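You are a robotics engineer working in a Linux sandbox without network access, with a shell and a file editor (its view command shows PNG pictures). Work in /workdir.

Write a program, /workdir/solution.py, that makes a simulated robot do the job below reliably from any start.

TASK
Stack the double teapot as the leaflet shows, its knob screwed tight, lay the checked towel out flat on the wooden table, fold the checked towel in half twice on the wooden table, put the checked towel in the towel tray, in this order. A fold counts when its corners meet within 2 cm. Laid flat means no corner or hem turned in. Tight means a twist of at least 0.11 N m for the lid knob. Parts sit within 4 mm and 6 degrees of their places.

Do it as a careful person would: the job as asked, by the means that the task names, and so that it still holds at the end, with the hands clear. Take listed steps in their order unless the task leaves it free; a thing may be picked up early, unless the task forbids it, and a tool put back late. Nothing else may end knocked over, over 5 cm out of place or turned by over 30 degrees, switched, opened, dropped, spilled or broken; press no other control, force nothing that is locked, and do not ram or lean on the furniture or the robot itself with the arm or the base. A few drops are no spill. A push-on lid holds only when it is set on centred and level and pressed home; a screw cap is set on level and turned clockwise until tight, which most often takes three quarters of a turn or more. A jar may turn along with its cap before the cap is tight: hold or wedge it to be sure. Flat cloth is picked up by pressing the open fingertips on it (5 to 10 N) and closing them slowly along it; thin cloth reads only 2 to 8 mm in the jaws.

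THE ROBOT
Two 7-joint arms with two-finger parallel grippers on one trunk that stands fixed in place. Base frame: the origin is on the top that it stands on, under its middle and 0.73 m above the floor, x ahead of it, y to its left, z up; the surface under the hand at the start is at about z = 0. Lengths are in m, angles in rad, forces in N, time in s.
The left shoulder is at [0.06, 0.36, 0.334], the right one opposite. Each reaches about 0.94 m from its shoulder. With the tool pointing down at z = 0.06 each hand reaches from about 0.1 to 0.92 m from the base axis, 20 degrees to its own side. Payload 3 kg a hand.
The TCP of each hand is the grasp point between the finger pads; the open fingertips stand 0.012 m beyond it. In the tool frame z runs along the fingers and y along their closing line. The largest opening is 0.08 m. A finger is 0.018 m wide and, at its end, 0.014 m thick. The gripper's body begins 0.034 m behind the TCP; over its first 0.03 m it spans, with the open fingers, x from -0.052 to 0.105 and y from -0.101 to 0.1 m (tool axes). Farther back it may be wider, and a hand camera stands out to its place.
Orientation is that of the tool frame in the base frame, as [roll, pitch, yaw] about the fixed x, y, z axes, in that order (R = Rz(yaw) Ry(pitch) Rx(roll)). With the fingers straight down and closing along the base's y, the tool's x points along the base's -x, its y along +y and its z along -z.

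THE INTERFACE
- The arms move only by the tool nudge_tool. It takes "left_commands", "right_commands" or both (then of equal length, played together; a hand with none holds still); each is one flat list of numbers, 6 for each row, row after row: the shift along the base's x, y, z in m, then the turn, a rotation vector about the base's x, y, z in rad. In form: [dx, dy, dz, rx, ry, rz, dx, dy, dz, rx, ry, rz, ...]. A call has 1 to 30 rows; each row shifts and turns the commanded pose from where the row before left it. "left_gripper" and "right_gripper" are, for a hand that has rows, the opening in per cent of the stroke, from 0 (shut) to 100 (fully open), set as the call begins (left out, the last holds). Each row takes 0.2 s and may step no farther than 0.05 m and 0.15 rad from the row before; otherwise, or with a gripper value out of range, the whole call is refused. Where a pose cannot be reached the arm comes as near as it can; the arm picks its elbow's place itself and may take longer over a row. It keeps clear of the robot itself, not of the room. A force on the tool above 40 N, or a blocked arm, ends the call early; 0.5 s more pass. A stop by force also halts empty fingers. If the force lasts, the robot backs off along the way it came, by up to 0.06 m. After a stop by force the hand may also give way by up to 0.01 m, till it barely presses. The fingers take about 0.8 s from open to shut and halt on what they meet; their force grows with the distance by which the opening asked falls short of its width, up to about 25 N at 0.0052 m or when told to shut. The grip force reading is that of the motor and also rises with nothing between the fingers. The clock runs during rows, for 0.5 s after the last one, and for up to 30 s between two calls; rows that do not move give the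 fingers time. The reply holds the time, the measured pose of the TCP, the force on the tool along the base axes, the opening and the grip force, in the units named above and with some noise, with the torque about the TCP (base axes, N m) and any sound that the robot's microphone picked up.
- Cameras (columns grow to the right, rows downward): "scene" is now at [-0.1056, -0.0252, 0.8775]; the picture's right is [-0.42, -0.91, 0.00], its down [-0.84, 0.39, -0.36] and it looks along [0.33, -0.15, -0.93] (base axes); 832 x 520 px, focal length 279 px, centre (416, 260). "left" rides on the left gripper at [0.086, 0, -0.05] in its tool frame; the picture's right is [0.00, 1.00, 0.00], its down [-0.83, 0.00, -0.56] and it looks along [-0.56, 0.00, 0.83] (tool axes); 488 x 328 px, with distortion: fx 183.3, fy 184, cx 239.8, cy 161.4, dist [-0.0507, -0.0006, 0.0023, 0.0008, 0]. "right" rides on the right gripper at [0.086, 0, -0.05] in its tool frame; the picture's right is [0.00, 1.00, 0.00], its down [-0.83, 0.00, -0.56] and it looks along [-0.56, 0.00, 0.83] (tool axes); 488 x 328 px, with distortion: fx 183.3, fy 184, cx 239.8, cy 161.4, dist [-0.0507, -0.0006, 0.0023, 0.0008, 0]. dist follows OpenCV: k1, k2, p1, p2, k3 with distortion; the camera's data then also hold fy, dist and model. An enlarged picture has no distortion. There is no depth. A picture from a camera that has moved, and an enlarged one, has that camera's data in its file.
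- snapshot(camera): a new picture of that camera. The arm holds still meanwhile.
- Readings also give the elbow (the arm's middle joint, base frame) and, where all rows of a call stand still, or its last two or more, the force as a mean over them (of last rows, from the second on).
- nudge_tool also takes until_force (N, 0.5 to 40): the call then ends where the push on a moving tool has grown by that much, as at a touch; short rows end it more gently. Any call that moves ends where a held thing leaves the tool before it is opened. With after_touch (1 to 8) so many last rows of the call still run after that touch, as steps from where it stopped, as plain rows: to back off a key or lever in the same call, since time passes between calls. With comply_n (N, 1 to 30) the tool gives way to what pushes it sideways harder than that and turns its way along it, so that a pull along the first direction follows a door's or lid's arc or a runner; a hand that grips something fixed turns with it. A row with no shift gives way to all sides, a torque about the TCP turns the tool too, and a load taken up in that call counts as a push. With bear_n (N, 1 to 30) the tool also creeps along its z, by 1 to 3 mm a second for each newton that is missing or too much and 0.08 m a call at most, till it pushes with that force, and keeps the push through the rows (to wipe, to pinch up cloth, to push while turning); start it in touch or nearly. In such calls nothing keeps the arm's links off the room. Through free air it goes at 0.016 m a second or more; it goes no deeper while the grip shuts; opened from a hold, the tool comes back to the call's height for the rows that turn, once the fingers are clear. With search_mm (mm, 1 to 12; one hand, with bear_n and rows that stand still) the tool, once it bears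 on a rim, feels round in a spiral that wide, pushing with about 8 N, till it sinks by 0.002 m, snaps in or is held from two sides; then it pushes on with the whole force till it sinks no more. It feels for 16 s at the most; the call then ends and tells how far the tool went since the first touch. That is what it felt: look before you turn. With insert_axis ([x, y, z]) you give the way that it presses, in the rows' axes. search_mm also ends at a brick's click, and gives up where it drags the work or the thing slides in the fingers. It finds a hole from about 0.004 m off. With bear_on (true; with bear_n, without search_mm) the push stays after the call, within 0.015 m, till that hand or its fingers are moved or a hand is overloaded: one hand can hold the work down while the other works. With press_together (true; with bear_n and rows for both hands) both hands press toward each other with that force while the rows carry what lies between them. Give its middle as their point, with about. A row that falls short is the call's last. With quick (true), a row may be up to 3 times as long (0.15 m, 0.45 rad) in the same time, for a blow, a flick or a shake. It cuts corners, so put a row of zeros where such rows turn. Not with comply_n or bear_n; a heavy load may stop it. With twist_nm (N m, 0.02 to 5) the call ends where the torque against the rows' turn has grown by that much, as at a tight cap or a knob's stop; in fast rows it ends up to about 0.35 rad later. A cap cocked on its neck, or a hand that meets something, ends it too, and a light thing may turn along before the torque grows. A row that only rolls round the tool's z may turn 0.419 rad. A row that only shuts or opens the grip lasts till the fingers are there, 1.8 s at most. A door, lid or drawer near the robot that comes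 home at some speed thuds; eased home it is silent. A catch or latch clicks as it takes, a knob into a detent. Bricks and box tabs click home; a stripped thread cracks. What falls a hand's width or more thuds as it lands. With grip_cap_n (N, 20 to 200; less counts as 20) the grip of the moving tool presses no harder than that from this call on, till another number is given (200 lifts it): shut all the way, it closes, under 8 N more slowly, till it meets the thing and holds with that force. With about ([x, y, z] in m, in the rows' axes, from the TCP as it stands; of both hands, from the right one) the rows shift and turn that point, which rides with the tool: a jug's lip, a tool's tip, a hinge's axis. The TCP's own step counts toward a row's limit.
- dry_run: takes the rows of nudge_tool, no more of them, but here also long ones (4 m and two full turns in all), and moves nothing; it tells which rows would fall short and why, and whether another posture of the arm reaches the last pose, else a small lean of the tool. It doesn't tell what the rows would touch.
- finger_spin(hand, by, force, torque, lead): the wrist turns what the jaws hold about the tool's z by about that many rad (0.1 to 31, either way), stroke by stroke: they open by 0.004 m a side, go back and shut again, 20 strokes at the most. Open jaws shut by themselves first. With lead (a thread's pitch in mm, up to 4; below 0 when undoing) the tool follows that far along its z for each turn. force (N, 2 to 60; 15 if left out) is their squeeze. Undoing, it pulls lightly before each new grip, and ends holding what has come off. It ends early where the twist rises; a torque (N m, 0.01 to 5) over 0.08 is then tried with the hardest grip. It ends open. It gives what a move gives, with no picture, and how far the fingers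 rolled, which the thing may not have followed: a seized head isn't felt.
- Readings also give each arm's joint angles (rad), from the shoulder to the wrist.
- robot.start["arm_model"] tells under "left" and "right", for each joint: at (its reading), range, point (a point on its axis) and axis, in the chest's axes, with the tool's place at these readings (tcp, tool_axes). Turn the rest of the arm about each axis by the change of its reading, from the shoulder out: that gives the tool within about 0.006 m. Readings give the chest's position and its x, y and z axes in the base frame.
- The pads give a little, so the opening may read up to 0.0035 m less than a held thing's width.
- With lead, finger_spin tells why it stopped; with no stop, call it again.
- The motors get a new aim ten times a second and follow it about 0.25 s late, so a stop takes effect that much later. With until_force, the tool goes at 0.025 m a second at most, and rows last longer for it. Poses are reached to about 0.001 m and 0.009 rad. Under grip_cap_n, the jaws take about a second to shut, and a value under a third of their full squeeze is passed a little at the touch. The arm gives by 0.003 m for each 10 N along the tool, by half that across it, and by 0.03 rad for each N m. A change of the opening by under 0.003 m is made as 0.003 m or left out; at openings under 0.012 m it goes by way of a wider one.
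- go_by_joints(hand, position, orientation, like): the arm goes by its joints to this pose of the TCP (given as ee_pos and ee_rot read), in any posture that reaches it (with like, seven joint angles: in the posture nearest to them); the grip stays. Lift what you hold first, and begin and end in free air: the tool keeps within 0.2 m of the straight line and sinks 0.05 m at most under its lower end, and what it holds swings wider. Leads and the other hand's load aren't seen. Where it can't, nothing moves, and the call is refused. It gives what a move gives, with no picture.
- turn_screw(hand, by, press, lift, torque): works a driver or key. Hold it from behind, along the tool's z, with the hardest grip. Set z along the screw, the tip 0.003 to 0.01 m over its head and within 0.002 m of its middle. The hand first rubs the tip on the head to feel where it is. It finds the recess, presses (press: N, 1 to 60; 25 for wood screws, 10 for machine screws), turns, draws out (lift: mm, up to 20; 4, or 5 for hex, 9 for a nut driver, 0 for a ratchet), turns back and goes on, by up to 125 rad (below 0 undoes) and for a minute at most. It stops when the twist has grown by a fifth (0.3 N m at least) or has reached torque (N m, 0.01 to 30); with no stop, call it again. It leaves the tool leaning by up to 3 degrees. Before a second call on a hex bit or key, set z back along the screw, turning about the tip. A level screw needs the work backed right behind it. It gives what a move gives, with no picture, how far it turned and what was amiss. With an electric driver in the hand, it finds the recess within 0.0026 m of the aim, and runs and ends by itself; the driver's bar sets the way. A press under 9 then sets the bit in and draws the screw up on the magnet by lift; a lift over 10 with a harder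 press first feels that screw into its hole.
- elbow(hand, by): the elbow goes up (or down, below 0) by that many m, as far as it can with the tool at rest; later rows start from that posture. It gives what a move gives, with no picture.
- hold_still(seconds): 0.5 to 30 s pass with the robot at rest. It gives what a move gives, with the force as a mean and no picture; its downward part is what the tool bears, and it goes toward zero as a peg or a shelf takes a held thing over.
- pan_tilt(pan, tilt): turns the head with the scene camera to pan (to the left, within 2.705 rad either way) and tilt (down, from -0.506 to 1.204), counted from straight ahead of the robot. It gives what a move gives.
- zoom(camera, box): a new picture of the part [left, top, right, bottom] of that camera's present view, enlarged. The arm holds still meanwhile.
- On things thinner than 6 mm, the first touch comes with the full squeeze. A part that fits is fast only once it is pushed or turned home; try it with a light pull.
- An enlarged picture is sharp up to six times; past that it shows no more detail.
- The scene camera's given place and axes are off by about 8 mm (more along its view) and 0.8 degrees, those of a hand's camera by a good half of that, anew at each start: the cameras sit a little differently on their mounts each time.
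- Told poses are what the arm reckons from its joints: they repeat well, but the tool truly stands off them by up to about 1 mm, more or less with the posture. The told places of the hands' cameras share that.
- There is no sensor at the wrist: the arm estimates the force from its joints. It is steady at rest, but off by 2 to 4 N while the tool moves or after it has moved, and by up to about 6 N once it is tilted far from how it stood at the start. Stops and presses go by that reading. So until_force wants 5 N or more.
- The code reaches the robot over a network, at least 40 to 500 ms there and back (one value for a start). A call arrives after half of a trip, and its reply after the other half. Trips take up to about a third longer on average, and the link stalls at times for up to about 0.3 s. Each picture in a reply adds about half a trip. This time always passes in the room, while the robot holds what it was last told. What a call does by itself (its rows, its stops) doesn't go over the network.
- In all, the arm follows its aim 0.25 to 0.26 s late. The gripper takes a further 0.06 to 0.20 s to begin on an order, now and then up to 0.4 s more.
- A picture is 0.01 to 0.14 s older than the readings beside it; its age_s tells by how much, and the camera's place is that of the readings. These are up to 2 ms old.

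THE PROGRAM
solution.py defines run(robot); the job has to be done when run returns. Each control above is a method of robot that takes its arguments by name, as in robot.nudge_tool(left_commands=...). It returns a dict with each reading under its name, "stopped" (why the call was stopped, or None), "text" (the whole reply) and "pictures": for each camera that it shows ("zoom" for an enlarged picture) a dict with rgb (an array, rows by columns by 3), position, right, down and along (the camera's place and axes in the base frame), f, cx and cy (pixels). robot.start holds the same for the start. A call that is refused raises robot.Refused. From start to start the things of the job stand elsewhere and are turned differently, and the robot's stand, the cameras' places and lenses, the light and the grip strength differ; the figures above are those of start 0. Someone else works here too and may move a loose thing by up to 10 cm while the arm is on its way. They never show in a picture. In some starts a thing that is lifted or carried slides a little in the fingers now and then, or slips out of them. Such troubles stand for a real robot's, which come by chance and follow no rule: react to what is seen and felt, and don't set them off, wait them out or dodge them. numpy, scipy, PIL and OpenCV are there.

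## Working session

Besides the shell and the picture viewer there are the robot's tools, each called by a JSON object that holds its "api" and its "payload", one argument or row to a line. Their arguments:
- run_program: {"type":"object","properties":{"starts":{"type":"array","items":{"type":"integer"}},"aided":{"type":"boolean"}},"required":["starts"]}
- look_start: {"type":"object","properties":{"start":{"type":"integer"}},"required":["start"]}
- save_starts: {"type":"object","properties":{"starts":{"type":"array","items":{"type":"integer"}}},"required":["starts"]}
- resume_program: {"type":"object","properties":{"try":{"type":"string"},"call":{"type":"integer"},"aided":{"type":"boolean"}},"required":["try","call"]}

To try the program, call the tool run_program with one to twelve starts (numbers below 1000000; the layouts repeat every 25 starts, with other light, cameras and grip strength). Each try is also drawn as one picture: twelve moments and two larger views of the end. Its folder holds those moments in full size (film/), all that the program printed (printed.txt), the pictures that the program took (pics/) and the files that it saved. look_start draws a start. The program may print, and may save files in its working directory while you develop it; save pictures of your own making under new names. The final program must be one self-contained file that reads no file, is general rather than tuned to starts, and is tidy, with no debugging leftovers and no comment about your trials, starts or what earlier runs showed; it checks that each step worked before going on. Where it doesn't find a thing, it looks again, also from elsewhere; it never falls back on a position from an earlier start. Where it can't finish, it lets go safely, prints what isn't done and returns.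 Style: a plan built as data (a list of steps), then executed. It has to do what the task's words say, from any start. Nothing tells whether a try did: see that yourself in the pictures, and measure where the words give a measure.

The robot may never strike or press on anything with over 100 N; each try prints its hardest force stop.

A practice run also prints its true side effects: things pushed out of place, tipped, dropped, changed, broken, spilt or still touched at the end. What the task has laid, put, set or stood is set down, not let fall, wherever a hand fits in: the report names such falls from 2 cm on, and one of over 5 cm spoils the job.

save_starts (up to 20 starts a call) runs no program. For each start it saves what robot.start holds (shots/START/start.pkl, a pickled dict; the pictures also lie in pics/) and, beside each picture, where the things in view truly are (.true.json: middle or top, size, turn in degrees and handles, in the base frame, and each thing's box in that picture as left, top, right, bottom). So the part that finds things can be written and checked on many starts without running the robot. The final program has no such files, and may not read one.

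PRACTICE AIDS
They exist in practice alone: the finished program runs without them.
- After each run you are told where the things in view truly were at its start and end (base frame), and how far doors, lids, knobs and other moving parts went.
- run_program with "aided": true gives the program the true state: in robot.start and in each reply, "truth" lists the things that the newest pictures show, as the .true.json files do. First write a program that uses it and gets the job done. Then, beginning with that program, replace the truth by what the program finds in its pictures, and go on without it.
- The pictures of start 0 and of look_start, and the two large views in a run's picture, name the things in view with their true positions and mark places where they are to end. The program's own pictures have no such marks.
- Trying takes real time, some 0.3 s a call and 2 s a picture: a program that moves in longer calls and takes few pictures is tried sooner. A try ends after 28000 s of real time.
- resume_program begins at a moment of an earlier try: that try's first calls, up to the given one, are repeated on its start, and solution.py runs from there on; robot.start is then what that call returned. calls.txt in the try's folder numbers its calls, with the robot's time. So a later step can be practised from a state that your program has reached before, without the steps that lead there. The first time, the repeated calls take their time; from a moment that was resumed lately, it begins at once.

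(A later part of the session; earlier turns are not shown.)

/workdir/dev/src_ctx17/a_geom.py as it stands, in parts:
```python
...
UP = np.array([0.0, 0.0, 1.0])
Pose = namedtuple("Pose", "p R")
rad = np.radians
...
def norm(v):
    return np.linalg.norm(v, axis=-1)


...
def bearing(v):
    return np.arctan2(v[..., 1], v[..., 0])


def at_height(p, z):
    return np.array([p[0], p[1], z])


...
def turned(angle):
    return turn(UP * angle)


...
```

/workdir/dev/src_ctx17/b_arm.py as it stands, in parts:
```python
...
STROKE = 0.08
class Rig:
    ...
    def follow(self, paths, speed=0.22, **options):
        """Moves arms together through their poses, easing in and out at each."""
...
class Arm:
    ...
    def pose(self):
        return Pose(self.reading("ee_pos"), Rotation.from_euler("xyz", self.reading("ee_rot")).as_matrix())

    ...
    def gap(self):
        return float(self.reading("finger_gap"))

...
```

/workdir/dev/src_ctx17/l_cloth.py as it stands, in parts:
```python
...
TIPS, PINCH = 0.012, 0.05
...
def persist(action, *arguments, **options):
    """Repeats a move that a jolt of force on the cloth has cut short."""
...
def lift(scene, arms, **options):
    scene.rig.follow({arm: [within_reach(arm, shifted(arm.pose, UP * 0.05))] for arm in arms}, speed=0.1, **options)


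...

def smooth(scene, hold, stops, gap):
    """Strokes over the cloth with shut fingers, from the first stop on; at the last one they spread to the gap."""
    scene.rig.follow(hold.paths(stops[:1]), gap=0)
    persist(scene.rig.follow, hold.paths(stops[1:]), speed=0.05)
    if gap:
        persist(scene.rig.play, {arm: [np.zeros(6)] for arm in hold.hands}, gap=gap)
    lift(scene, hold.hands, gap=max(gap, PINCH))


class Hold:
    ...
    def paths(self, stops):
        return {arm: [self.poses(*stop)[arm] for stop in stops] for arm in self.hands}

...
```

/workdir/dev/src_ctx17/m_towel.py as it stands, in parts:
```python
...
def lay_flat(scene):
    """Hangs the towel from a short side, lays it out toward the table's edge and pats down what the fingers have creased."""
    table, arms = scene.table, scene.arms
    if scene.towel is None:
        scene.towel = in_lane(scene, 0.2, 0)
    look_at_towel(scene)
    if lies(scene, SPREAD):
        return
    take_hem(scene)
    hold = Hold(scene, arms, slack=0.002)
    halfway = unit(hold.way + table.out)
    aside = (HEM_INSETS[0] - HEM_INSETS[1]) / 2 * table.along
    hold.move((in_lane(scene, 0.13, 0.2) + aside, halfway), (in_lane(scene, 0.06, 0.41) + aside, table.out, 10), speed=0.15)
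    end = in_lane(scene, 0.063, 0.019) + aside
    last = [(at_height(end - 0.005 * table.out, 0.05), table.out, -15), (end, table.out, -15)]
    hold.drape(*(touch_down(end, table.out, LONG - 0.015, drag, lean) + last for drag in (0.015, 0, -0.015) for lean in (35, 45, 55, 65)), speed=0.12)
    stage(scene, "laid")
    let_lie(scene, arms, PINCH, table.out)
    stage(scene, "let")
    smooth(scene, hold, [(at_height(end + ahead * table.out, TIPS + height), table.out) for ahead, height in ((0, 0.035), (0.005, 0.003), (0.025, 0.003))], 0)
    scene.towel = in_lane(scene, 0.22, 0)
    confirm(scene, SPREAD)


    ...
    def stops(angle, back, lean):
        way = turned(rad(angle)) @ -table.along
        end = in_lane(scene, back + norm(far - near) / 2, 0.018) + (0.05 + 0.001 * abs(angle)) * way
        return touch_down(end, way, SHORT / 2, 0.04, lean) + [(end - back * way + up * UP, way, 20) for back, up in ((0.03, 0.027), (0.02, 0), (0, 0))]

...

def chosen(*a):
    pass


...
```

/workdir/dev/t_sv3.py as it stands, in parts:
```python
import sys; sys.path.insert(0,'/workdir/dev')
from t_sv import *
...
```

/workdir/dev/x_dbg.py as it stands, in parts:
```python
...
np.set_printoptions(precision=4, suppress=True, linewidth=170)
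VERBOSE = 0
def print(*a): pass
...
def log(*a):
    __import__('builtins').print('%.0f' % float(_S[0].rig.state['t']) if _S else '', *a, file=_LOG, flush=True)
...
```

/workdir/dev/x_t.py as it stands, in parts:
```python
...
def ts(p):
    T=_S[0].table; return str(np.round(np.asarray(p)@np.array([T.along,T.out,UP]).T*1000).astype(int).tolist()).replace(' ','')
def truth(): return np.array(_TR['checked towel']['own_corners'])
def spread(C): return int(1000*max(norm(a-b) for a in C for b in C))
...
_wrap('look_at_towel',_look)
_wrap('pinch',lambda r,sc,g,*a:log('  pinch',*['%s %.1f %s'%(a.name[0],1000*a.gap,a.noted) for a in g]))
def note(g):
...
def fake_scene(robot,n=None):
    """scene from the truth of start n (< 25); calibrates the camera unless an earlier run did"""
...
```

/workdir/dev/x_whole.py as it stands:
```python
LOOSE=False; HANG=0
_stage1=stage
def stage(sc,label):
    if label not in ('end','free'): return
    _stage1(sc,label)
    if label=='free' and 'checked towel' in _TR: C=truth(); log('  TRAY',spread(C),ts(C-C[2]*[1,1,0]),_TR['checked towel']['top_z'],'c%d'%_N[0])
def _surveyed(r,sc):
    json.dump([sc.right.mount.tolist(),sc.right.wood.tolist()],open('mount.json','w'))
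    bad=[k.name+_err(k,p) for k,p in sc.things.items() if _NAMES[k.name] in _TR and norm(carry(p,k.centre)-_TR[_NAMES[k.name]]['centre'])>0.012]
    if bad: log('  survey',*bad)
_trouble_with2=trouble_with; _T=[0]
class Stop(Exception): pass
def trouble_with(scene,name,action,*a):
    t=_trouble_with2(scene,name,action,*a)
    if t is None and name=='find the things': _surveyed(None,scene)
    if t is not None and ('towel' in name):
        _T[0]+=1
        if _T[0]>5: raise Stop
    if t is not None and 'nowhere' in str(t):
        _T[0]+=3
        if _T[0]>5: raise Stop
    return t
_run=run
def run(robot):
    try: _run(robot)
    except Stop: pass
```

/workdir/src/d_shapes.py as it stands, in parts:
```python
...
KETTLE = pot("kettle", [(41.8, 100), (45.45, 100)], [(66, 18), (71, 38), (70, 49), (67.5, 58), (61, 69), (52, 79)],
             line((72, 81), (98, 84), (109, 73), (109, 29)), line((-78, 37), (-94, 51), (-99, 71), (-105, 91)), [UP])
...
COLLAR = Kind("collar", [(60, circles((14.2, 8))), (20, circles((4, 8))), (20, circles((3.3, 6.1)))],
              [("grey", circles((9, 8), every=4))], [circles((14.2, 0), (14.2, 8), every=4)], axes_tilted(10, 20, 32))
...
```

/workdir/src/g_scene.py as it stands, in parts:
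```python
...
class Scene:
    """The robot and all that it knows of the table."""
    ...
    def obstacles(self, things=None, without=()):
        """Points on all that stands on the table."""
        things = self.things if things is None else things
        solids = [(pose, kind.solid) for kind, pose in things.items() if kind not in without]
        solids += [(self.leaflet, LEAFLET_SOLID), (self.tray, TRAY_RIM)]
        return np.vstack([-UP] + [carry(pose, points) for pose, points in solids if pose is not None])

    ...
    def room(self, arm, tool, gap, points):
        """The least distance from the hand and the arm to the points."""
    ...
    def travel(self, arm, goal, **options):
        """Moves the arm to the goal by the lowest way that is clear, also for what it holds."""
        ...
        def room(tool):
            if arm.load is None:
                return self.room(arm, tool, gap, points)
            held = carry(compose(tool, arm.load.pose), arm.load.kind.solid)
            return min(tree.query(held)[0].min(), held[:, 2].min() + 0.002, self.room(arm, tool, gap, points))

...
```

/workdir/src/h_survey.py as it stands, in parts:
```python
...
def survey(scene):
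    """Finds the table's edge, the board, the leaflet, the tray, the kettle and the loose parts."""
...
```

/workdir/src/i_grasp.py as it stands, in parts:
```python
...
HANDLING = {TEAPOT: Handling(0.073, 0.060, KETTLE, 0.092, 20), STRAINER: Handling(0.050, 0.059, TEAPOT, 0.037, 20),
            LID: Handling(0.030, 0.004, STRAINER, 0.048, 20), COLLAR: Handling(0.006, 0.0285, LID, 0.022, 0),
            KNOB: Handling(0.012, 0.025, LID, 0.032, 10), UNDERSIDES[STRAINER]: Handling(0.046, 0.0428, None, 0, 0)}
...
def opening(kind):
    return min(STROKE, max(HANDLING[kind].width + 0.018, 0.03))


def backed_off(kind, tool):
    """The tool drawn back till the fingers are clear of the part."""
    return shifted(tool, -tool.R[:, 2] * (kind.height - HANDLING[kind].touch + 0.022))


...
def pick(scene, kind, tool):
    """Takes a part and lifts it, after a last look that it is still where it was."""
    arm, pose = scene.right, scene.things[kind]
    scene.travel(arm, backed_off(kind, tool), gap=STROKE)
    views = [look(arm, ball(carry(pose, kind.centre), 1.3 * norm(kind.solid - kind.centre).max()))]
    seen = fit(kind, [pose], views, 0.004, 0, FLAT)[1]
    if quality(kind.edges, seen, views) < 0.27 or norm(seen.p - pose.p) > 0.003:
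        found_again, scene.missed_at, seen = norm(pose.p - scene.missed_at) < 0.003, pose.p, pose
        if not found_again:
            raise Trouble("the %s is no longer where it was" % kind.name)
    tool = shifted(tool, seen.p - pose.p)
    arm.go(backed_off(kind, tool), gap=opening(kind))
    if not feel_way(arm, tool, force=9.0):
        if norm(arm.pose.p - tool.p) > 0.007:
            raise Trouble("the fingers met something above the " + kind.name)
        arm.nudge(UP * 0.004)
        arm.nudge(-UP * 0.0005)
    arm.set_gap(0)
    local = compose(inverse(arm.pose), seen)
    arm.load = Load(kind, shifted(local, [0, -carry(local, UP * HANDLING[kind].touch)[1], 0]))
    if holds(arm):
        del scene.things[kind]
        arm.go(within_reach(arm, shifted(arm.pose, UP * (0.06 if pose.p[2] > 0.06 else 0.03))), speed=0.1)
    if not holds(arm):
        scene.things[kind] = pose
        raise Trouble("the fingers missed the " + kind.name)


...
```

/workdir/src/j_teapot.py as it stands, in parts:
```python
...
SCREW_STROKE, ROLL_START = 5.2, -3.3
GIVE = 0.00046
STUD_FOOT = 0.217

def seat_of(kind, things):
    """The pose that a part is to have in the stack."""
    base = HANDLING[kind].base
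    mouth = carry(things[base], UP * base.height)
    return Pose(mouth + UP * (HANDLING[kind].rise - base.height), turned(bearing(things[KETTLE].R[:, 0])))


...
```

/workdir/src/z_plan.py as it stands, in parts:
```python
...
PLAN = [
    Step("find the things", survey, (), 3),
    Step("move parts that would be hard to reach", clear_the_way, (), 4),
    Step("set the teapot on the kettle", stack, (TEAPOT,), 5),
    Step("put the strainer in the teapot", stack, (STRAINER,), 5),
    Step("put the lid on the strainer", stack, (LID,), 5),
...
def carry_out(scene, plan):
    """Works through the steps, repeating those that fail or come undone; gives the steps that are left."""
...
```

```bash
cd /workdir; cp -r src dev/src_ctx18; python - <<'E'
import sys,re; sys.path.insert(0,'/workdir/dev'); from sub import sub
for f in ('l_cloth','m_towel'):
    p='/workdir/src/%s.py'%f; s=open(p).read()
    s=re.sub(r'\n +(stage|seen|note|peek|chosen)\(.*\)(?=\n)','',s)
    if f=='m_towel': s=s[:s.index('def chosen(')].rstrip()+'\n\n\n'
    open(p,'w').write(s)
sub('l_cloth','''def smooth(scene, hold, stops, gap):
    """Strokes over the cloth with shut fingers, from the first stop on; at the last one they spread to the gap."""
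    scene.rig.follow(hold.paths(stops[:1]), gap=0)
    persist(scene.rig.follow, hold.paths(stops[1:]), speed=0.05)
    if gap:
        persist(scene.rig.play, {arm: [np.zeros(6)] for arm in hold.hands}, gap=gap)
    lift(scene, hold.hands, gap=max(gap, PINCH))''','''def smooth(scene, hold, stops):
    """Strokes over the cloth with shut fingers, from the first stop on."""
    scene.rig.follow(hold.paths(stops[:1]), gap=0)
    persist(scene.rig.follow, hold.paths(stops[1:]), speed=0.05)
    lift(scene, hold.hands, gap=PINCH)''')
sub('m_towel','''    smooth(scene, hold, [(at_height(end + ahead * table.out, TIPS + height), table.out) for ahead, height in ((0, 0.035), (0.005, 0.003), (0.025, 0.003))], 0)''',
'''    smooth(scene, hold, [(at_height(end + ahead * table.out, TIPS + up), table.out) for ahead, up in ((0, 0.035), (0.005, 0.003), (0.025, 0.003))])''')
sub('i_grasp','''    scene.travel(arm, backed_off(kind, tool), gap=STROKE)
''','''    roomy = scene.room(arm, backed_off(kind, tool), STROKE, scene.obstacles(without=[kind])) > 0.006
    scene.travel(arm, backed_off(kind, tool), gap=STROKE if roomy else opening(kind))
''')
sub('i_grasp','''        if norm(arm.pose.p - tool.p) > 0.007:''','''        if norm(arm.pose.p - tool.p) > 0.011:''')
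sub('j_teapot','''    return Pose(mouth + UP * (HANDLING[kind].rise - base.height), turned(bearing(things[KETTLE].R[:, 0])))''',
'''    return Pose(mouth + UP * (HANDLING[kind].rise - base.height), turned(bearing(things[KETTLE].R[:, 0]) + SCREW_DRAG))''')
sub('j_teapot','''GIVE = 0.00046
''','''# The teapot is set this far anticlockwise, since tightening the knob turns it back a little.
SCREW_DRAG = rad(1.8)
# How far the arm gives along the tool for each newton.
GIVE = 0.00046
''')
sub('z_plan','clear_the_way, (), 4)','clear_the_way, (), 6)')
E
cat src/c_view.py src/e_fit.py src/f_table.py
```

```text
# ---------------------------------------------------------------- cameras

HAND_CAMERA = Pose(np.array([0.086, 0.0, -0.05]), np.array([[0, -0.8275, -0.5615], [1, 0, 0], [0, -0.5615, 0.8275]]))
DIRECTIONS = 8


def hand_pixels(tool, points):
    """Where points fall in the plain picture of a hand camera."""
    local = carry(inverse(compose(tool, HAND_CAMERA)), points)
    xy = local[:, :2] / np.maximum(local[:, 2:], 1e-3)
    return 183.6 * xy * (1 - 0.05 * np.minimum((xy ** 2).sum(1, keepdims=True), 3)) + [240, 162]


def sample(image, pixels, outside=0.0):
    """Interpolated values of an image at an array of pixel positions."""
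    flat = pixels.reshape(-1, 2)
    padded = np.zeros(((len(flat) // 512 + 1) * 512, 2), np.float32)
    padded[:len(flat)] = np.clip(flat, -9, 9999)
    values = cv2.remap(image, padded.reshape(-1, 512, 2), None, cv2.INTER_LINEAR, borderValue=(outside,) * 4)
    return values.reshape((-1,) + image.shape[2:])[:len(flat)].reshape(pixels.shape[:-1] + image.shape[2:])


def disc(radius):
    return cv2.getStructuringElement(cv2.MORPH_ELLIPSE, (2 * int(radius) + 1,) * 2)


def hues(rgb):
    """Red and blue against green, as logarithms."""
    log = np.log(cv2.GaussianBlur(np.asarray(rgb, np.float32), (0, 0), 0.7) + 2)
    return log[..., ::2] - log[..., 1:2]


def wood_hue(rgb):
    """The hue of the table in this light: the commonest warm one."""
    values = hues(rgb).reshape(-1, 2)
    wood = np.array([0.24, -0.4])
    for reach in (0.25, 0.15, 0.08, 0.08):
        wood = np.median(np.vstack([values[norm(values - wood) < reach], wood]), axis=0)
    return wood


def colour_classes(rgb, wood):
    red, blue = np.moveaxis(hues(rgb) - wood, -1, 0)
    cool = blue > 0.16 - 0.15 * np.clip(red, -0.4, 0)
    grey = cool & (red > -0.42) & (red < 0.05)
    wooden = ~cool & (blue > -0.5) & (red > -0.2) & (red < 0.4)
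    level = rgb.mean(2) / np.median(rgb.mean(2)[wooden] if wooden.any() else rgb)
    reddish = (red > 0.2) & (blue > 0.15)
    white = np.median(blue[reddish]) if reddish.sum() > 30 else 0.37
    pale = (blue > 0.6 * white) & (red > -0.5 * white - 0.15) & (level > 0.2)
    cloth = pale & (blue < white + 0.1 + 0.2 * np.maximum(red, 0)) & (red > -0.5 * white - 0.09)
    cloth |= (red > 0.2) & (blue > 0.22 * white) & (blue < white + 0.3) & (level > 0.15)
    classes = dict(wood=wooden, cool=cool, grey=grey, dark=grey & (level < 0.85), light=grey & (level > 0.6), blue=cool & (red < -0.42),
                   yellow=(blue <= -0.5) & (red < 0.18), pale=pale, cloth=cloth,
                   check=cloth & (blue > 0.8 * white) & (red > 0.13 - 0.5 * white))
    classes["lit"] = classes["check"] | cloth & ((level > 0.95) & (blue > 0.8 * white) | (red > 0.2))
    classes["whiteness"] = np.where(red > 0.2, 1, blue / white)
    return {name: mask.astype(np.float32) for name, mask in classes.items()}


class View:
    """An enlarged picture with its camera, corrected by the measured error of the camera's mount."""

    def __init__(self, picture, mount, wood):
        self.told = Pose(np.array(picture["position"]), Rotation.from_matrix(
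            np.column_stack([picture[key] for key in ("right", "down", "along")])).as_matrix())
        self.f, self.centre = picture["f"], np.array([picture["cx"], picture["cy"]]) - 0.5
        self.rgb = cv2.GaussianBlur(np.asarray(picture["rgb"], np.float32), (0, 0), 0.9)
        self.clear = np.zeros(self.rgb.shape[:2], np.float32)
        self.clear[3:-3, 3:-3] = 1
        level = cv2.GaussianBlur(self.rgb.mean(2), (0, 0), 3)[..., None] + 0.2 * np.median(self.rgb) + 3
        self.slopes = [cv2.Sobel(self.rgb, -1, *order, scale=0.125) / level for order in ((1, 0), (0, 1))]
        self.colours, self.spreads = colour_classes(self.rgb, wood), {}
        self.remount(mount)

    def remount(self, mount):
        self.camera = compose(self.told, Pose(mount[:3], turn(mount[3:])))
        return self

    def project(self, points):
        local = (points - self.camera.p) @ self.camera.R
        return self.f * local[..., :2] / np.maximum(local[..., 2:], 1e-3) + self.centre

    def scale(self, point):
        """Pixels to the metre at a point."""
        return self.f / max((point - self.camera.p) @ self.camera.R[:, 2], 1e-3)

    def on_plane(self, pixels, z):
        rays = np.concatenate([(pixels - self.centre) / self.f, np.ones(pixels.shape[:-1] + (1,))], -1) @ self.camera.R.T
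        return self.camera.p + rays * (z - self.camera.p[2]) / np.minimum(rays[..., 2:], -1e-3)

    def sees(self, points):
        return sample(self.clear, self.project(points)) > 0.5

    def hide(self, points, margin=2):
        """Leaves out the part of the picture that a convex body covers."""
        hull = cv2.convexHull(np.clip(self.project(points), -9999, 9999).round().astype(np.int32))
        cv2.fillConvexPoly(self.clear, hull, 0)
        cv2.polylines(self.clear, [hull], True, 0, 2 * margin)

    def paint(self, colour, points):
        """At which of the points a colour shows."""
        return sample(self.colours[colour] * self.clear, self.project(points)) > 0.5

    def edge(self, dx, dy, normals):
        """From 0 to 1: how clearly slopes make an edge across the normals."""
        across = ((dx * normals[..., :1] + dy * normals[..., 1:]) ** 2).mean(-1)
        total = (dx ** 2 + dy ** 2).mean(-1) + 1e-9
        return (across / total) ** 4 * across / (across + 0.035 ** 2), np.sqrt(across)

    def spread(self, reach):
        """For each direction, the clearest edge within reach of each pixel."""
        if reach not in self.spreads:
            normals = heading(np.arange(DIRECTIONS) * np.pi / DIRECTIONS)[:, :2].astype(np.float32)
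            self.spreads[reach] = np.array([cv2.dilate(self.edge(*self.slopes, n)[0], disc(reach)) for n in normals])
        return self.spreads[reach]

    def match(self, pixels, normals, reach):
        """For points of a contour: the edge that each belongs to, and how clear that is."""
        steps = np.linspace(-reach - 1, reach + 1, 2 * int(reach + 1) * 2 + 1)
        probes = pixels[:, None] + steps[:, None] * normals[:, None]
        clarity, height = self.edge(*(sample(s, probes) for s in self.slopes), normals[:, None])
        before, here, after = height[:, :-2], height[:, 1:-1], height[:, 2:]
        merit = clarity[:, 1:-1] * np.sqrt(here) * ((here >= before) & (here > after)) / (1 + 2 * (steps[1:-1] / reach) ** 2)
        best = np.arange(len(pixels)), merit.argmax(1)
        fine = 0.5 * (before - after)[best] / np.minimum((before + after - 2 * here)[best], -1e-9)
        offset = steps[1:-1][best[1]] + np.clip(fine, -0.5, 0.5) * (steps[1] - steps[0])
        return pixels + offset[:, None] * normals, clarity[:, 1:-1][best] * (merit[best] > 0)


def hand_boxes(gap):
    """The hand as boxes (low and high corners) in the tool's frame; the fingers come first."""
    fingers = [((-wide, gap / 2, back), (wide, gap / 2 + thick, front))
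               for wide, thick, back, front in ((0.009, 0.016, -0.01, 0.012), (0.011, 0.027, -0.034, -0.01))]
    fingers += [((low[0], -high[1], low[2]), (high[0], -low[1], high[2])) for low, high in fingers]
    return np.array(fingers + [((-0.027, -0.101, -0.11), (0.027, 0.101, -0.034)), ((-0.052, -0.02, -0.11), (0, 0.02, -0.034)),
                               ((0, -0.025, -0.11), (0.112, 0.025, -0.034)), ((-0.046, -0.046, -0.2), (0.046, 0.046, -0.11))])


def box(low, high):
    return np.array(list(itertools.product(*zip(low, high))))


def look(arm, points=None):
    """An enlarged picture of the points, or of all in sight, by the arm's camera."""
    pixels = np.array([[0, 0], [488, 328]]) if points is None else np.clip(hand_pixels(arm.pose, points), 0, [488, 328])
    middle, size = (pixels.min(0) + pixels.max(0)) / 2, np.ptp(pixels, axis=0)
    half = np.array([244, 164]) * np.clip(max(size / [488, 328]), 1 / 6, 1)
    middle = np.clip(middle, half, [488, 328] - half)
    frame = [int(round(v)) for v in np.r_[middle - half, middle + half]]
    picture = arm.rig.call("zoom", camera=arm.name, box=frame)["pictures"]["zoom"]
    if arm.wood is None:
        arm.wood = wood_hue(picture["rgb"])
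    view = View(picture, arm.mount, arm.wood)
    for low, high in hand_boxes(arm.gap)[:4]:
        view.hide(carry(arm.pose, box(low, high)), 4)
    return view


# ---------------------------------------------------------------- finding shapes in pictures

def contour(edges, pose, view, density=1.0):
    """The edges that a thing shows: evenly spread points in its own frame, and their normals in the picture."""
    found, hulls = [(np.zeros((0, 3)), np.zeros((0, 2)))], []
    eye = carry(inverse(pose), view.camera.p)
    for count, points in edges:
        flat = points[0, 2] == points[-1, 2]
        if flat and eye[2] < points[0, 2] + 0.2 * norm(eye[:2]):
            continue
        pixels = view.project(carry(pose, points))
        ring = cv2.convexHull(pixels.astype(np.float32), returnPoints=False).ravel()
        ring = np.r_[ring, ring[0]]
        sides = np.diff(pixels[ring], axis=0)
        run, outward = np.r_[0, np.cumsum(norm(sides))], unit(sides[:, ::-1] * [1, -1])
        marks = (np.arange(int(count * density)) + 0.5) * run[-1] / int(count * density)
        spots = np.column_stack([np.interp(marks, run, c) for c in np.hstack([points, pixels])[ring].T])
        outside = [(spots[:, 3:] @ normals.T - offsets).max(1) for normals, offsets in hulls]
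        shown = np.ones(len(marks), bool)
        if hulls and not flat:
            shown = np.min(outside, axis=0) > 1
        elif hulls and (points[0, ::2] < edges[0][1][0, ::2]).all():
            shown = outside[-1] < -1
        hulls.append((outward, (outward * pixels[ring[1:]]).sum(1)))
        found.append((spots[shown, :3], outward[np.clip(np.searchsorted(run, marks) - 1, 0, len(sides) - 1)][shown]))
    return tuple(np.vstack(column) for column in zip(*found))


def matches(edges, pose, view, reach):
    """The contour's points in view, their normals, and the edges found within reach (m) with their clarity."""
    points, normals = contour(edges, pose, view)
    seen = view.sees(carry(pose, points))
    pixels = view.project(carry(pose, points[seen]))
    return (points[seen], normals[seen]) + view.match(pixels, normals[seen], max(1.5, reach * view.scale(pose.p)))


def misfit(pose, view, found):
    points, normals, edges, _ = found
    return ((view.project(carry(pose, points)) - edges) * normals).sum(1)


def robust_misfit(pose, view, found, size):
    errors = misfit(pose, view, found)
    return np.sign(errors) * size * np.sqrt(found[3] * np.log1p((errors / size) ** 2))


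def quality(edges, pose, views):
    """The share of the contour that the pictures bear out."""
    marks = []
    for view in views:
        found = matches(edges, pose, view, 0.0005)
        marks.append(found[3] / (1 + (misfit(pose, view, found) / max(1.0, 0.0005 * view.scale(pose.p))) ** 4))
    return np.concatenate(marks).sum() / max(sum(map(len, marks)), 0.4 * sum(count for count, _ in edges))


def refine(edges, pose, views, doubt, reaches=(0.002, 0.001, 0.0006)):
    """The pose that fits the edges best; doubt tells how far it may shift and turn about its own axes."""
    pivot, x = edges[0][1].mean(0), np.zeros(6)

    def stirred(x):
        return shifted(about(pose, pivot, turn(x[3:])), x[:3])

    def errors(x, found, size):
        now = stirred(x)
        return np.concatenate([robust_misfit(now, view, f, size) for view, f in zip(views, found)] + [x / doubt])

    for reach in reaches:
        found = [matches(edges, stirred(x), view, reach) for view in views]
        x = least_squares(errors, x, args=(found, 0.4 + 300 * reach), x_scale=[1, 1, 1, 30, 30, 30], method="lm", max_nfev=60).x
    return stirred(x)


def lattice(step, *spans):
    """Shifts in steps, up to the spans along x, y and z."""
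    axes = [np.arange(-int(span / step + 0.5), int(span / step + 0.5) + 1) * step for span in spans]
    return np.stack(np.meshgrid(*axes), -1).reshape(-1, len(spans))


def scan(edges, pose, views, step, span, rise):
    """The score and the best of the poses shifted by up to span sideways and rise up or down."""
    shifts = lattice(step, span, span, rise)
    total, count = np.zeros(len(shifts)), np.zeros(len(shifts))
    for view in views:
        points, normals = contour(edges, pose, view, 0.4)
        spread = view.spread(int(np.clip(0.6 * step * view.scale(pose.p), 1, 12)))
        pixels = np.clip(view.project(carry(pose, points) + shifts[:, None]) + 0.5, 0, np.array(spread.shape[:0:-1]) - 1).astype(int)
        columns, rows = pixels[..., 0], pixels[..., 1]
        seen = view.clear[rows, columns]
        total += (spread[np.round(bearing(normals) * DIRECTIONS / np.pi).astype(int) % DIRECTIONS, rows, columns] * seen).sum(1)
        count += seen.sum(1)
    scores = total / np.maximum(count, 0.16 * sum(n for n, _ in edges))
    return scores.max(), shifted(pose, shifts[scores.argmax()])


def colour_share(colours, views, place):
    """How much of the coloured points, put somewhere by place(points), shows its colour."""
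    total, count = 0.0, 0.0
    for view in views:
        for name, points in colours:
            pixels = view.project(place(points))
            seen = sample(view.clear, pixels)
            total, count = total + (sample(view.colours[name], pixels) * seen).sum(-1), count + seen.sum(-1)
    return total / np.maximum(count, 0.6 * sum(len(points) for _, points in colours))


def best(scored, count=1):
    return sorted(scored, key=lambda entry: -entry[0])[:count]


FREE, LEVEL, FLAT = ((0.01, 0.01, rise, tip, tip, 1e-4) for rise, tip in ((0.004, 0.3), (0.004, 0.001), (0.00005, 0.001)))


def fit(kind, poses, views, span, rise=0.005, doubt=FREE, thorough=False):
    """The score and the pose of a thing that is within span of one of these poses, the first being the likeliest."""
    def polished(pose):
        pose = refine(kind.edges, scan(kind.edges, pose, views, 0.0007, 0.002, min(rise, 0.0014))[1], views, doubt, (0.001, 0.0006))
        colour = colour_share(kind.colours, views, lambda points: carry(pose, points))
        return quality(kind.edges, pose, views) * min(1.0, 0.25 + colour), pose

    rough = [scan(kind.edges, pose, views, max(span / 5, 0.0007), span, rise) for pose in poses]
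    results = [polished(refine(kind.edges, pose, views, doubt, (0.002, 0.001))) for _, pose in rough[:1] + best(rough[1:], 2)]
    if thorough:
        pose = best(results)[0][1]
        results += [polished(about(pose, kind.edges[0][1].mean(0), turn(rad(5) * way))) for way in AROUND[::16]]
    return best(results)[0]


def fit_resting(kind, middle, views, span, rise, thorough=False):
    """The score and the pose of a thing whose middle is near a point, however it may lie."""
    guesses = [kind.resting(middle, axis) for axis in kind.axes]
    if middle[2] > 0.09:
        return fit(kind, [shifted(guess, middle - carry(guess, kind.centre)) for guess in guesses], views, span, rise, thorough=thorough)
    found = [fit(kind, guesses, views, span, rise, thorough=thorough)]
    if kind in UNDERSIDES and found[0][0] < 0.5:
        score, pose = fit_resting(UNDERSIDES[kind], middle, views, span, rise, thorough)
        found.append((score - 0.04, compose(pose, turned_over(kind))))
    return best(found)[0]


def with_limbs(kind, pose, views):
    """The pose turned about its axis to where handle and spout are seen, and how well they are."""
    angles = rad(np.arange(360))
    turns = pose.R @ turn(angles[:, None] * UP)
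    shares = colour_share(kind.limbs, views, lambda points: pose.p + np.einsum("aij,nj->ani", turns, points))
    peak = np.convolve(np.tile(shares, 3), np.ones(7), "same")[360:720].argmax()
    near = np.arange(peak - 14, peak + 15)
    weights = np.maximum(shares[near % 360] - 0.6 * shares[peak], 0) + 1e-9
    return shares[peak], Pose(pose.p, pose.R @ turn(UP * rad(near @ weights / weights.sum())))


def candidates(kind, views, spots, count):
    """The spots at which the colours speak most for a thing."""
    inside, around = (colour_share(colours, views, lambda points: spots[:, None] + points + UP * BOARD_TOP / 2)
                      for colours in (kind.colours, [("wood", (1.3 * kind.radius + 0.005) * AROUND[::4] + kind.centre)]))
    cloth = colour_share([("check", 0.03 * AROUND[::4])], views, lambda points: spots[:, None] + points)
    scores, chosen = inside * (0.3 + around) * (1 - cloth), []
    while len(chosen) < count and scores.max() > 0.25:
        close = norm(spots - spots[scores.argmax()]) < kind.radius
        weights = np.maximum(scores[close] - 0.8 * scores.max(), 0)
        chosen.append(weights @ spots[close] / weights.sum())
        scores[close] = 0
    return chosen


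def detect(kind, views, spots):
    """Scores and poses of what may be the thing at or near the spots, the likeliest first."""
    found = []
    for spot in candidates(kind, views, spots, 14):
        near = [view for view in views if view.sees(spot + kind.centre)] or views
        found.append(fit_resting(kind, spot, near[:2], 0.015, 0))
        if found[-1][0] > 0.5:
            break
    return best(found, 3)


def find_board(views, kettle, facing):
    """The board that the kettle stands on, with its x axis near the direction facing."""
    tries = [scan(BOARD_EDGES, Pose(at_height(kettle.p, 0), turned(facing + rad(a))), views, 0.004, 0.12, 0) for a in range(-10, 11, 2)]
    return refine(BOARD_EDGES, best(tries)[0][1], views, (0.01, 0.01, 1e-5, 1e-4, 1e-4, 0.1), (0.005, 0.003))


def find_leaflet(views, near, facing):
    """Score and pose of the foot of the leaflet's front."""
    found, spots = [], at_height(near, 0) + sheet([-0.15, -0.15, 0], [0.3, 0, 0], [0, 0.3, 0], 0.008)
    for R in (turned(facing + rad(a)) for a in range(-27, 28, 3)):
        scores = colour_share(LEAFLET_COLOURS, views, lambda points: spots[:, None] + points @ R.T)
        found.append((scores.max(), Pose(spots[scores > scores.max() - 0.01].mean(0), R)))
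    return best(found)[0]


# ---------------------------------------------------------------- the table

CELL = 0.005
GRID = np.stack(np.meshgrid(np.arange(-0.15, 1.15, CELL), np.arange(-1.1, 0.6, CELL), [0.0]), -1)[:, :, 0]


def painted(views, colour, points=GRID):
    return np.any([view.paint(colour, points) for view in views], axis=0)


def largest(mask):
    _, labels, stats, _ = cv2.connectedComponentsWithStats(mask.astype(np.uint8))
    return labels == 1 + stats[1:, cv2.CC_STAT_AREA].argmax() if len(stats) > 1 else mask


def grown(mask, cells):
    """The mask grown by that many cells, or shrunk if they are below 0."""
    return (cv2.dilate if cells > 0 else cv2.erode)(mask.astype(np.uint8), disc(abs(cells))) > 0


def filled(mask):
    return cv2.fillConvexPoly(np.zeros(mask.shape, np.uint8), cv2.convexHull(cv2.findNonZero(mask.astype(np.uint8))), 1) > 0


class Table:
    """Its top as far as it was seen, with the directions out (to the front edge) and along (to the right)."""

    def __init__(self, views):
        self.bare = largest(grown(grown(painted(views, "wood"), -1), 1))
        if self.bare.sum() * CELL ** 2 < 0.1:
            raise Trouble("the table is not in view")
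        self.top = filled(self.bare)
        rim = GRID[self.bare & grown(~self.bare & painted(views, "cool") & ~grown(self.top, -5), 2)]
        angles = rad(np.arange(-20, 66, 0.5))
        depths = rim @ heading(angles).T
        limits = np.percentile(depths, 95, axis=0)
        index = np.exp(-np.abs(depths - limits) / 0.012).sum(0).argmax()
        self.facing, self.edge = angles[index], np.median(depths[depths[:, index] > limits[index] - 0.025, index]) - CELL / 2
        self.out, self.along = heading(self.facing), heading(self.facing - np.pi / 2)

    def extend(self, views):
        self.top = filled(largest(self.top | grown(grown(painted(views, "wood"), -2), 2)))

    def at_edge(self, point, beyond=0.0):
        return point + (self.edge + beyond - point @ self.out) * self.out

    def measure_edge(self, view, point):
        """Measures the edge more finely near the point, if the view shows it there: the wood's warmth ends at it."""
        steps = np.arange(-0.025, 0.025, 0.0005)
        points = self.at_edge(at_height(point, 0)) + np.arange(-0.2, 0.2, 0.005)[:, None, None] * self.along + steps[:, None] * self.out
        points = points[view.sees(points).all(1)]
        warmth = sample(view.rgb[..., 1] - view.rgb[..., 2], view.project(points))
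        drops = -gaussian_filter1d(warmth, 4, order=1)
        found = steps[drops.argmax(1)][view.paint("wood", points)[:, :40].any(1) & ~view.paint("check", points)[:, 30:].any(1)]
        if len(found) > 12 and np.median(np.abs(found - np.median(found))) < 0.004:
            self.edge += np.median(found)

    def spots(self, middle, reach, every=1):
        points = GRID[::every, ::every][grown(self.top, 2)[::every, ::every]]
        return points[(norm((points - middle)[:, :2]) < reach) & (norm(points) > 0.2)]


def find_tray(views):
    """The tray's pose, with y along its length, or None unless all of it is in view."""
    points = GRID[largest(grown(grown(painted(views, "yellow", GRID + UP * TRAY_TOP), -1), 1))]
    if len(points) < 100:
        return None
    middle, size, angle = cv2.minAreaRect(points[:, :2].astype(np.float32))
    if np.abs(np.sort(size) - 2 * TRAY_HALF).max() > 0.025:
        return None
    return Pose(at_height(middle, 0), turned(rad(angle) + (size[0] > size[1]) * np.pi / 2))
```

```bash
cd /workdir; python - <<'E'
s=open('dev/x_whole.py').read()
a=s.index('_stage1=stage'); b=s.index('def _surveyed')
s=s[:a]+'''_cit=check_in_tray
def check_in_tray(sc):
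    if 'checked towel' in _TR: C=truth(); log('  TRAY',spread(C),ts(C-C[2]*[1,1,0]),_TR['checked towel']['top_z'],'c%d'%_N[0])
    _cit(sc)
'''+s[b:]
open('dev/x_whole.py','w').write(s)
s=open('dev/x_t.py').read()
s=s.replace("'%s %.1f %s'%(a.name[0],1000*a.gap,a.noted)","'%s %.1f'%(a.name[0],1000*a.gap)")
open('dev/x_t.py','w').write(s)
E
cat > dev/x_e.py <<'E'
def run(robot):
    sc=fake_scene(robot,128); sc.things={KETTLE:sc.things[KETTLE]}
    survey(sc)
    log('board',ts(sc.board.p),ts(at_height(_TR['drying board']['centre'],0)))
    carry_out(sc,[PLAN[1]]); log(_OK, ts(sc.things[COLLAR].p))
E
cat > dev/x_e.py <<'E'
def run(robot):
    sc=Scene(robot)
    carry_out(sc,PLAN[:1])
    log('board',ts(sc.board.p),np.degrees(bearing(sc.board.R[:,0])),ts(at_height(_TR['drying board']['centre'],0)),_TR['drying board']['yaw'])
    carry_out(sc,PLAN[1:2]); log(_OK, ts(sc.things[COLLAR].p))
E
sed -i 's/^VERBOSE = 0/VERBOSE = 1/' dev/x_dbg.py; ./mx dev/x_w.py; sed -i 's/^VERBOSE = 1/VERBOSE = 0/' dev/x_dbg.py
```

```text
(no output)
```

{"api": "run_program", "payload": {
  "starts": [128,103,153],
  "aided": true
}}

```text
start 128: the program ran to its end; ended at 88 s after 48 calls; force stops 0; side effects: none; picture: runs/180_start128/film.png
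truly, at the start (base frame, m): enamel kettle middle [0.605, -0.349, 0.06], turned 44.0 degrees; enamel teapot middle [0.751, -0.553, 0.04], turned -140.0 degrees; tea strainer middle [0.862, -0.429, 0.028], turned 155.0 degrees; teapot lid middle [0.804, -0.262, 0.026], turned -2.0 degrees; knob collar middle [0.852, -0.325, 0.011], turned -171.0 degrees; lid knob middle [0.54, -0.245, 0.01], turned -37.0 degrees; checked towel middle [0.377, -0.12, 0.01], its own corners [[0.563, -0.093, 0.001], [0.346, 0.078, 0.001], [0.375, -0.127, 0.012], [0.392, -0.325, 0.002]], 60% lying open; wooden table top [0.301, -0.286, 0.0], turned 135.0 degrees; towel tray top [0.204, 0.082, 0.004], turned 136.0 degrees; teapot leaflet middle [0.462, -0.656, 0.133], turned 127.0 degrees; drying board middle [0.669, -0.374, 0.005], turned 134.0 degrees
truly, at the end (base frame, m): enamel kettle middle [0.605, -0.349, 0.06], turned 44.0 degrees; enamel teapot middle [0.751, -0.553, 0.041], turned -140.0 degrees; tea strainer middle [0.862, -0.429, 0.028], turned 155.0 degrees; teapot lid middle [0.804, -0.262, 0.026], turned -2.0 degrees; knob collar middle [0.573, -0.15, 0.004], turned -56.0 degrees; lid knob middle [0.54, -0.245, 0.01], turned -37.0 degrees; checked towel middle [0.377, -0.12, 0.01], its own corners [[0.563, -0.093, 0.001], [0.346, 0.078, 0.001], [0.375, -0.127, 0.012], [0.392, -0.325, 0.002]], 60% lying open; wooden table top [0.301, -0.286, 0.0], turned 135.0 degrees; towel tray top [0.204, 0.082, 0.004], turned 136.0 degrees; drying board middle [0.669, -0.374, 0.005], turned 134.0 degrees; towel tray middle [0.204, 0.082, 0.015], turned 136.0 degrees

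start 103: the program ran to its end; ended at 151 s after 80 calls; force stops 0; side effects: none; picture: runs/180_start103/film.png
truly, at the start (base frame, m): enamel kettle middle [0.605, -0.349, 0.06], turned 44.0 degrees; enamel teapot middle [0.751, -0.553, 0.04], turned -140.0 degrees; tea strainer middle [0.862, -0.429, 0.028], turned 155.0 degrees; teapot lid middle [0.804, -0.262, 0.026], turned -2.0 degrees; knob collar middle [0.852, -0.325, 0.011], turned -171.0 degrees; lid knob middle [0.54, -0.245, 0.01], turned -37.0 degrees; checked towel middle [0.377, -0.12, 0.01], its own corners [[0.563, -0.093, 0.001], [0.346, 0.078, 0.001], [0.375, -0.127, 0.012], [0.392, -0.325, 0.002]], 60% lying open; wooden table top [0.301, -0.286, 0.0], turned 135.0 degrees; towel tray top [0.204, 0.082, 0.004], turned 136.0 degrees; teapot leaflet middle [0.462, -0.656, 0.133], turned 127.0 degrees
truly, at the end (base frame, m): enamel kettle middle [0.605, -0.349, 0.06], turned 44.0 degrees; enamel teapot middle [0.751, -0.553, 0.04], turned -140.0 degrees; tea strainer middle [0.862, -0.429, 0.028], turned 155.0 degrees; teapot lid middle [0.804, -0.262, 0.026], turned -2.0 degrees; knob collar middle [0.6, -0.151, 0.004], turned -60.0 degrees; lid knob middle [0.54, -0.245, 0.01], turned -37.0 degrees; checked towel middle [0.377, -0.12, 0.01], its own corners [[0.563, -0.093, 0.001], [0.346, 0.078, 0.001], [0.375, -0.127, 0.012], [0.392, -0.325, 0.002]], 60% lying open; wooden table top [0.301, -0.286, 0.0], turned 135.0 degrees; towel tray top [0.204, 0.082, 0.004], turned 136.0 degrees; drying board middle [0.669, -0.374, 0.005], turned 134.0 degrees; towel tray middle [0.204, 0.082, 0.015], turned 136.0 degrees

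start 153: the program ran to its end; ended at 95 s after 48 calls; force stops 0; side effects: none; picture: runs/180_start153/film.png
truly, at the start (base frame, m): enamel kettle middle [0.605, -0.349, 0.06], turned 44.0 degrees; enamel teapot middle [0.751, -0.553, 0.04], turned -140.0 degrees; tea strainer middle [0.862, -0.429, 0.028], turned 155.0 degrees; teapot lid middle [0.804, -0.262, 0.026], turned -2.0 degrees; knob collar middle [0.852, -0.325, 0.011], turned -171.0 degrees; lid knob middle [0.54, -0.245, 0.01], turned -37.0 degrees; checked towel middle [0.377, -0.12, 0.01], its own corners [[0.563, -0.093, 0.001], [0.346, 0.078, 0.001], [0.375, -0.127, 0.012], [0.392, -0.325, 0.002]], 60% lying open; wooden table top [0.301, -0.286, 0.0], turned 135.0 degrees; towel tray top [0.204, 0.082, 0.004], turned 136.0 degrees; teapot leaflet middle [0.462, -0.656, 0.133], turned 127.0 degrees
truly, at the end (base frame, m): enamel kettle middle [0.605, -0.349, 0.06], turned 44.0 degrees; enamel teapot middle [0.751, -0.553, 0.041], turned -140.0 degrees; tea strainer middle [0.862, -0.429, 0.028], turned 155.0 degrees; teapot lid middle [0.804, -0.262, 0.026], turned -2.0 degrees; knob collar middle [0.573, -0.15, 0.004], turned -56.0 degrees; lid knob middle [0.54, -0.245, 0.01], turned -37.0 degrees; checked towel middle [0.377, -0.12, 0.01], its own corners [[0.563, -0.093, 0.001], [0.346, 0.078, 0.001], [0.375, -0.127, 0.012], [0.392, -0.325, 0.002]], 60% lying open; wooden table top [0.301, -0.286, 0.0], turned 135.0 degrees; towel tray top [0.204, 0.082, 0.004], turned 136.0 degrees; drying board middle [0.669, -0.374, 0.005], turned 134.0 degrees; towel tray middle [0.204, 0.082, 0.015], turned 136.0 degrees
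```

```bash
cd /workdir; for s in 128 103 153; do grep -v "choose_grasp" runs/180_start$s/log.txt | cut -c1-170; echo; done; cat src/k_outline.py
```

```text
25 board [738,204,0] 43.695619304761756 [738,209,0] 134.0
46 TROUBLE move parts that would  | the collar is no longer where it was c16-22
68 feel_way False dz 10.2 [c36 p16 0.0s]
73 pick gap 0.0264 [c40 p16 0.2s]
81 feel_way True dz -1.6 [c42 p16 0.0s]
84 set_down (581.9 -154.1 49.5) [c44 p16 0.2s]
87 ['find c16', 'move c48'] [512,300,-1]

25 board [737,205,0] 44.4382146708813 [738,209,0] 134.0
54 TROUBLE move parts that would  | the collar is no longer where it was c16-22
77 feel_way False dz 9.6 [c36 p16 0.0s]
81    call 40 in row 3 (right hand): the held thing left the tool; the commanded pose  [] [0.8506, -0.3254, 0.0576]
81 TROUBLE move parts that would  | stopped in row 3 (right hand): the held thing left the tool; the commanded pose is now the c26-40
133 feel_way False dz 9.5 [c68 p26 0.0s]
138 pick gap 0.0265 [c72 p26 0.3s]
145 feel_way True dz -2.0 [c74 p26 0.0s]
148 set_down (606.4 -153.0 49.6) [c76 p26 0.3s]
151 ['find c16', 'move c80'] [530,317,0]

26 board [736,205,0] 44.283667957429195 [738,209,0] 134.0
48 TROUBLE move parts that would  | the collar is no longer where it was c16-22
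74 feel_way False dz 10.3 [c36 p16 0.0s]
79 pick gap 0.0262 [c40 p16 0.2s]
87 feel_way True dz -1.9 [c42 p16 0.0s]
90 set_down (581.0 -153.0 49.3) [c44 p16 0.3s]
94 ['find c16', 'move c48'] [511,301,0]

# ---------------------------------------------------------------- seeing the towel

LONG, SHORT = 0.392, 0.292
STEP = 0.002


class Outline:
    """The towel's border, anticlockwise in even steps, as far as a view shows it."""

    def __init__(self, table, view, middle, reach, cell=0.0015):
        axis = np.arange(-reach, reach, cell)
        points = at_height(middle, 0.003) + np.stack(np.meshgrid(axis, axis, [0.0]), -1)[:, :, 0]
        checks = grown(view.paint("check", points), -0.002 / cell)
        near, on_table = grown(checks, 0.03 / cell), points @ table.out < table.edge - 0.008
        whiteness = sample(view.colours["whiteness"], view.project(points))
        wood = (on_table & ~near & view.sees(points) & (whiteness < 0.85)).astype(np.float32)
        glare, weight = (cv2.GaussianBlur(values, (0, 0), 0.015 / cell) for values in (wood * whiteness, wood))
        mask = near & (view.paint("lit", points) | (view.paint("cloth", points) | view.paint("pale", points)) & on_table) & (2 * whiteness > 1 + glare / (weight + 1e-4))
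        for cells in (-1, 3, -5, 3):
            mask = grown(mask, cells)
        mask = largest(mask)
        if mask.sum() * cell ** 2 < 0.001:
            raise Trouble("the towel is not in view")
        border = max(cv2.findContours(mask.astype(np.uint8), cv2.RETR_EXTERNAL, cv2.CHAIN_APPROX_NONE)[0], key=len)[::-1, 0]
        line = gaussian_filter1d(points[border[:, 1], border[:, 0]] * [1, 1, 0], 0.002 / cell, axis=0, mode="wrap")
        run = np.r_[0, np.cumsum(norm(np.diff(line, axis=0)))]
        picks = np.searchsorted(run, np.arange(0, run[-1], STEP))
        clear = grown(np.pad(view.sees(points)[1:-1, 1:-1], 1), -0.005 / cell)
        self.points, self.seen = line[picks], clear[border[picks, 1], border[picks, 0]]
        self.area, self.middle = cv2.contourArea(border) * cell ** 2, points[mask].mean(0) * [1, 1, 0]

    def between(self, first, last):
        return np.roll(self.points, -first, 0)[:(last - first) % len(self.points)]

    def tip(self, index, near=4, far=20):
        """The corner near a point of the border: where the lines of its two legs, from near to far steps off, cross."""
        legs = [np.array_split(self.points[(index + side * np.arange(near, far)) % len(self.points)], 2) for side in (1, -1)]
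        (a, u), (b, v) = [(np.vstack(leg).mean(0), unit(leg[1].mean(0) - leg[0].mean(0))) for leg in legs]
        crossing = np.cross(u, v)[2]
        return a + u * np.cross(b - a, v)[2] / crossing if crossing > 0.5 else self.points[index]

    def blunt(self, corner):
        """How much of a corner is missing."""
        return norm(self.points - self.tip(norm(self.points - corner).argmin(), 14, 40)).min()

    def farthest(self, direction):
        return int(np.where(self.seen, self.points @ direction, -np.inf).argmax())

    def corners(self):
        """Where the border turns sharply outward."""
        ahead, behind = (unit(np.roll(self.points, -side * 18, 0) - self.points) for side in (1, -1))
        angles = np.arctan2(np.cross(ahead, behind)[:, 2], (ahead * behind).sum(1)) % (2 * np.pi)
        return np.flatnonzero((angles == minimum_filter1d(angles, 36, mode="wrap")) & (angles < rad(118)) & self.seen)

    def corner_near(self, point):
        tips = [self.tip(index) for index in self.corners()]
        if not tips or norm(tips - point).min() > 0.04:
            raise Trouble("a corner of the towel is not where it should be")
        return tips[norm(tips - point).argmin()]

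    def hems(self):
        """The short sides that lie stretched out, each as its two corners in clockwise order."""
        for first, last in itertools.permutations(self.corners(), 2):
            ends, points = np.array([self.tip(last), self.tip(first)]), self.between(first, last)
            roughness = np.median(np.abs(np.cross(unit(ends[1] - ends[0]), points - ends[0])[:, 2]))
            if abs(norm(ends[1] - ends[0]) - SHORT) < 0.025 and roughness < 0.006:
                yield ends

    def quadrangle(self, along):
        """The four corners, anticlockwise from the one that lies back along the direction and to its right."""
        angle = rad(cv2.minAreaRect(self.points[:, :2].astype(np.float32))[2])
        angle = bearing(along) + wrap(4 * (angle - bearing(along))) / 4
        return np.array([self.tip(self.farthest(heading(angle + rad(45 + 90 * i)))) for i in (2, 3, 0, 1)])

    def flanks(self, point, axis):
        """The border to the right and to the left of a point on the axis."""
        across = np.cross(axis, UP)
        offsets = (self.points[np.abs((self.points - point) @ axis) < 0.012] - point) @ across
        if not (offsets.size and offsets.min() < 0 < offsets.max()):
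            raise Trouble("the towel is no longer where it was")
        return point + np.outer([np.median(offsets[offsets > 0]), np.median(offsets[offsets < 0])], across)

    def misfit(self, corners):
        """How far the border is from the figure with these corners, and the corners from the border."""
        sides = np.min([segment_distance(self.points, a, b) for a, b in zip(corners, np.roll(corners, 1, 0))], axis=0)
        return max(sides.max(), cKDTree(self.points).query(corners)[0].max())

    def still_lies(self, arm, point):
        """Whether the arm's camera shows cloth and bare table round the point where the outline has them."""
        spots = at_height(point, 0.003) + sheet([-0.07, -0.07, 0], [0.14, 0, 0], [0, 0.14, 0], 0.005)
        view, border = look(arm, spots), self.points[:, :2].astype(np.float32)
        spots = spots[view.sees(spots)]
        depths = np.array([cv2.pointPolygonTest(border, spot[:2].tolist(), True) for spot in spots])
        bare = view.paint("wood", spots)
        return (bare & (depths > 0.008)).sum() + (view.paint("check", spots) & (depths < -0.022)).sum() < 28


def sides_of(corners):
    """The lengths of a quadrangle's sides, from its first corner on."""
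    return norm(np.roll(corners, -1, 0) - corners)


def corner_in_view(scene, near, direction):
    """The corner of the towel that lies on the table toward the direction, as the right hand's camera sees it from where it is."""
    outline = Outline(scene.table, look(scene.right, at_height(near, 0.003) + box([-0.08, -0.08, 0], [0.08, 0.08, 0])), near, 0.09)
    return outline.corner_near(outline.points[outline.farthest(direction)])


def drawn_in(arm, pose):
    """The pose upright and drawn well toward the arm's shoulder, clear of the other hand."""
    return Pose(at_height(arm.shoulder + 0.41 * heading(arm.azimuth(pose.p) + rad(5)), 0.16), tool_rot(tool_yaw(pose.R)))


def give_way(scene):
    """Takes the right hand to where the left one can swing past."""
    go_over(scene, in_lane(scene, 0.15, 0) + 0.15 * scene.table.along, 0.42)


def park_left(scene):
    left = scene.left
    if norm(left.pose.p - PARKED.p) > 0.01:
        with contextlib.suppress(Trouble):
            give_way(scene)
        scene.travel(left, drawn_in(left, left.pose), gap=STROKE)
        give_way(scene)
        scene.travel(left, PARKED, gap=STROKE)
        left.unwind()


def see_towel(scene, reach=0.25):
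    """The towel's whole outline from above; also looks for it where it is not expected."""
    table = scene.table
    park_left(scene)
    places = [scene.towel + a * table.along + b * table.out for a, b in ((0, 0), (-0.2, 0), (0.1, -0.15))]
    for height in (0.24 + reach / 2, 0.46, 0.46, 0.46):
        go_over(scene, scene.towel, height)
        view = look_at_patch(scene, scene.towel, reach, reach)
        try:
            outline = Outline(table, view, scene.towel, 1.4 * reach)
        except Trouble:
            places.append(places.pop(0))
            scene.towel, reach = places[0], 0.35
            continue
        scene.towel, reach = outline.middle, max(reach, 0.3)
        if outline.seen.all():
            table.measure_edge(view, outline.middle)
            return outline
    raise Trouble("the towel is not wholly in view")
```

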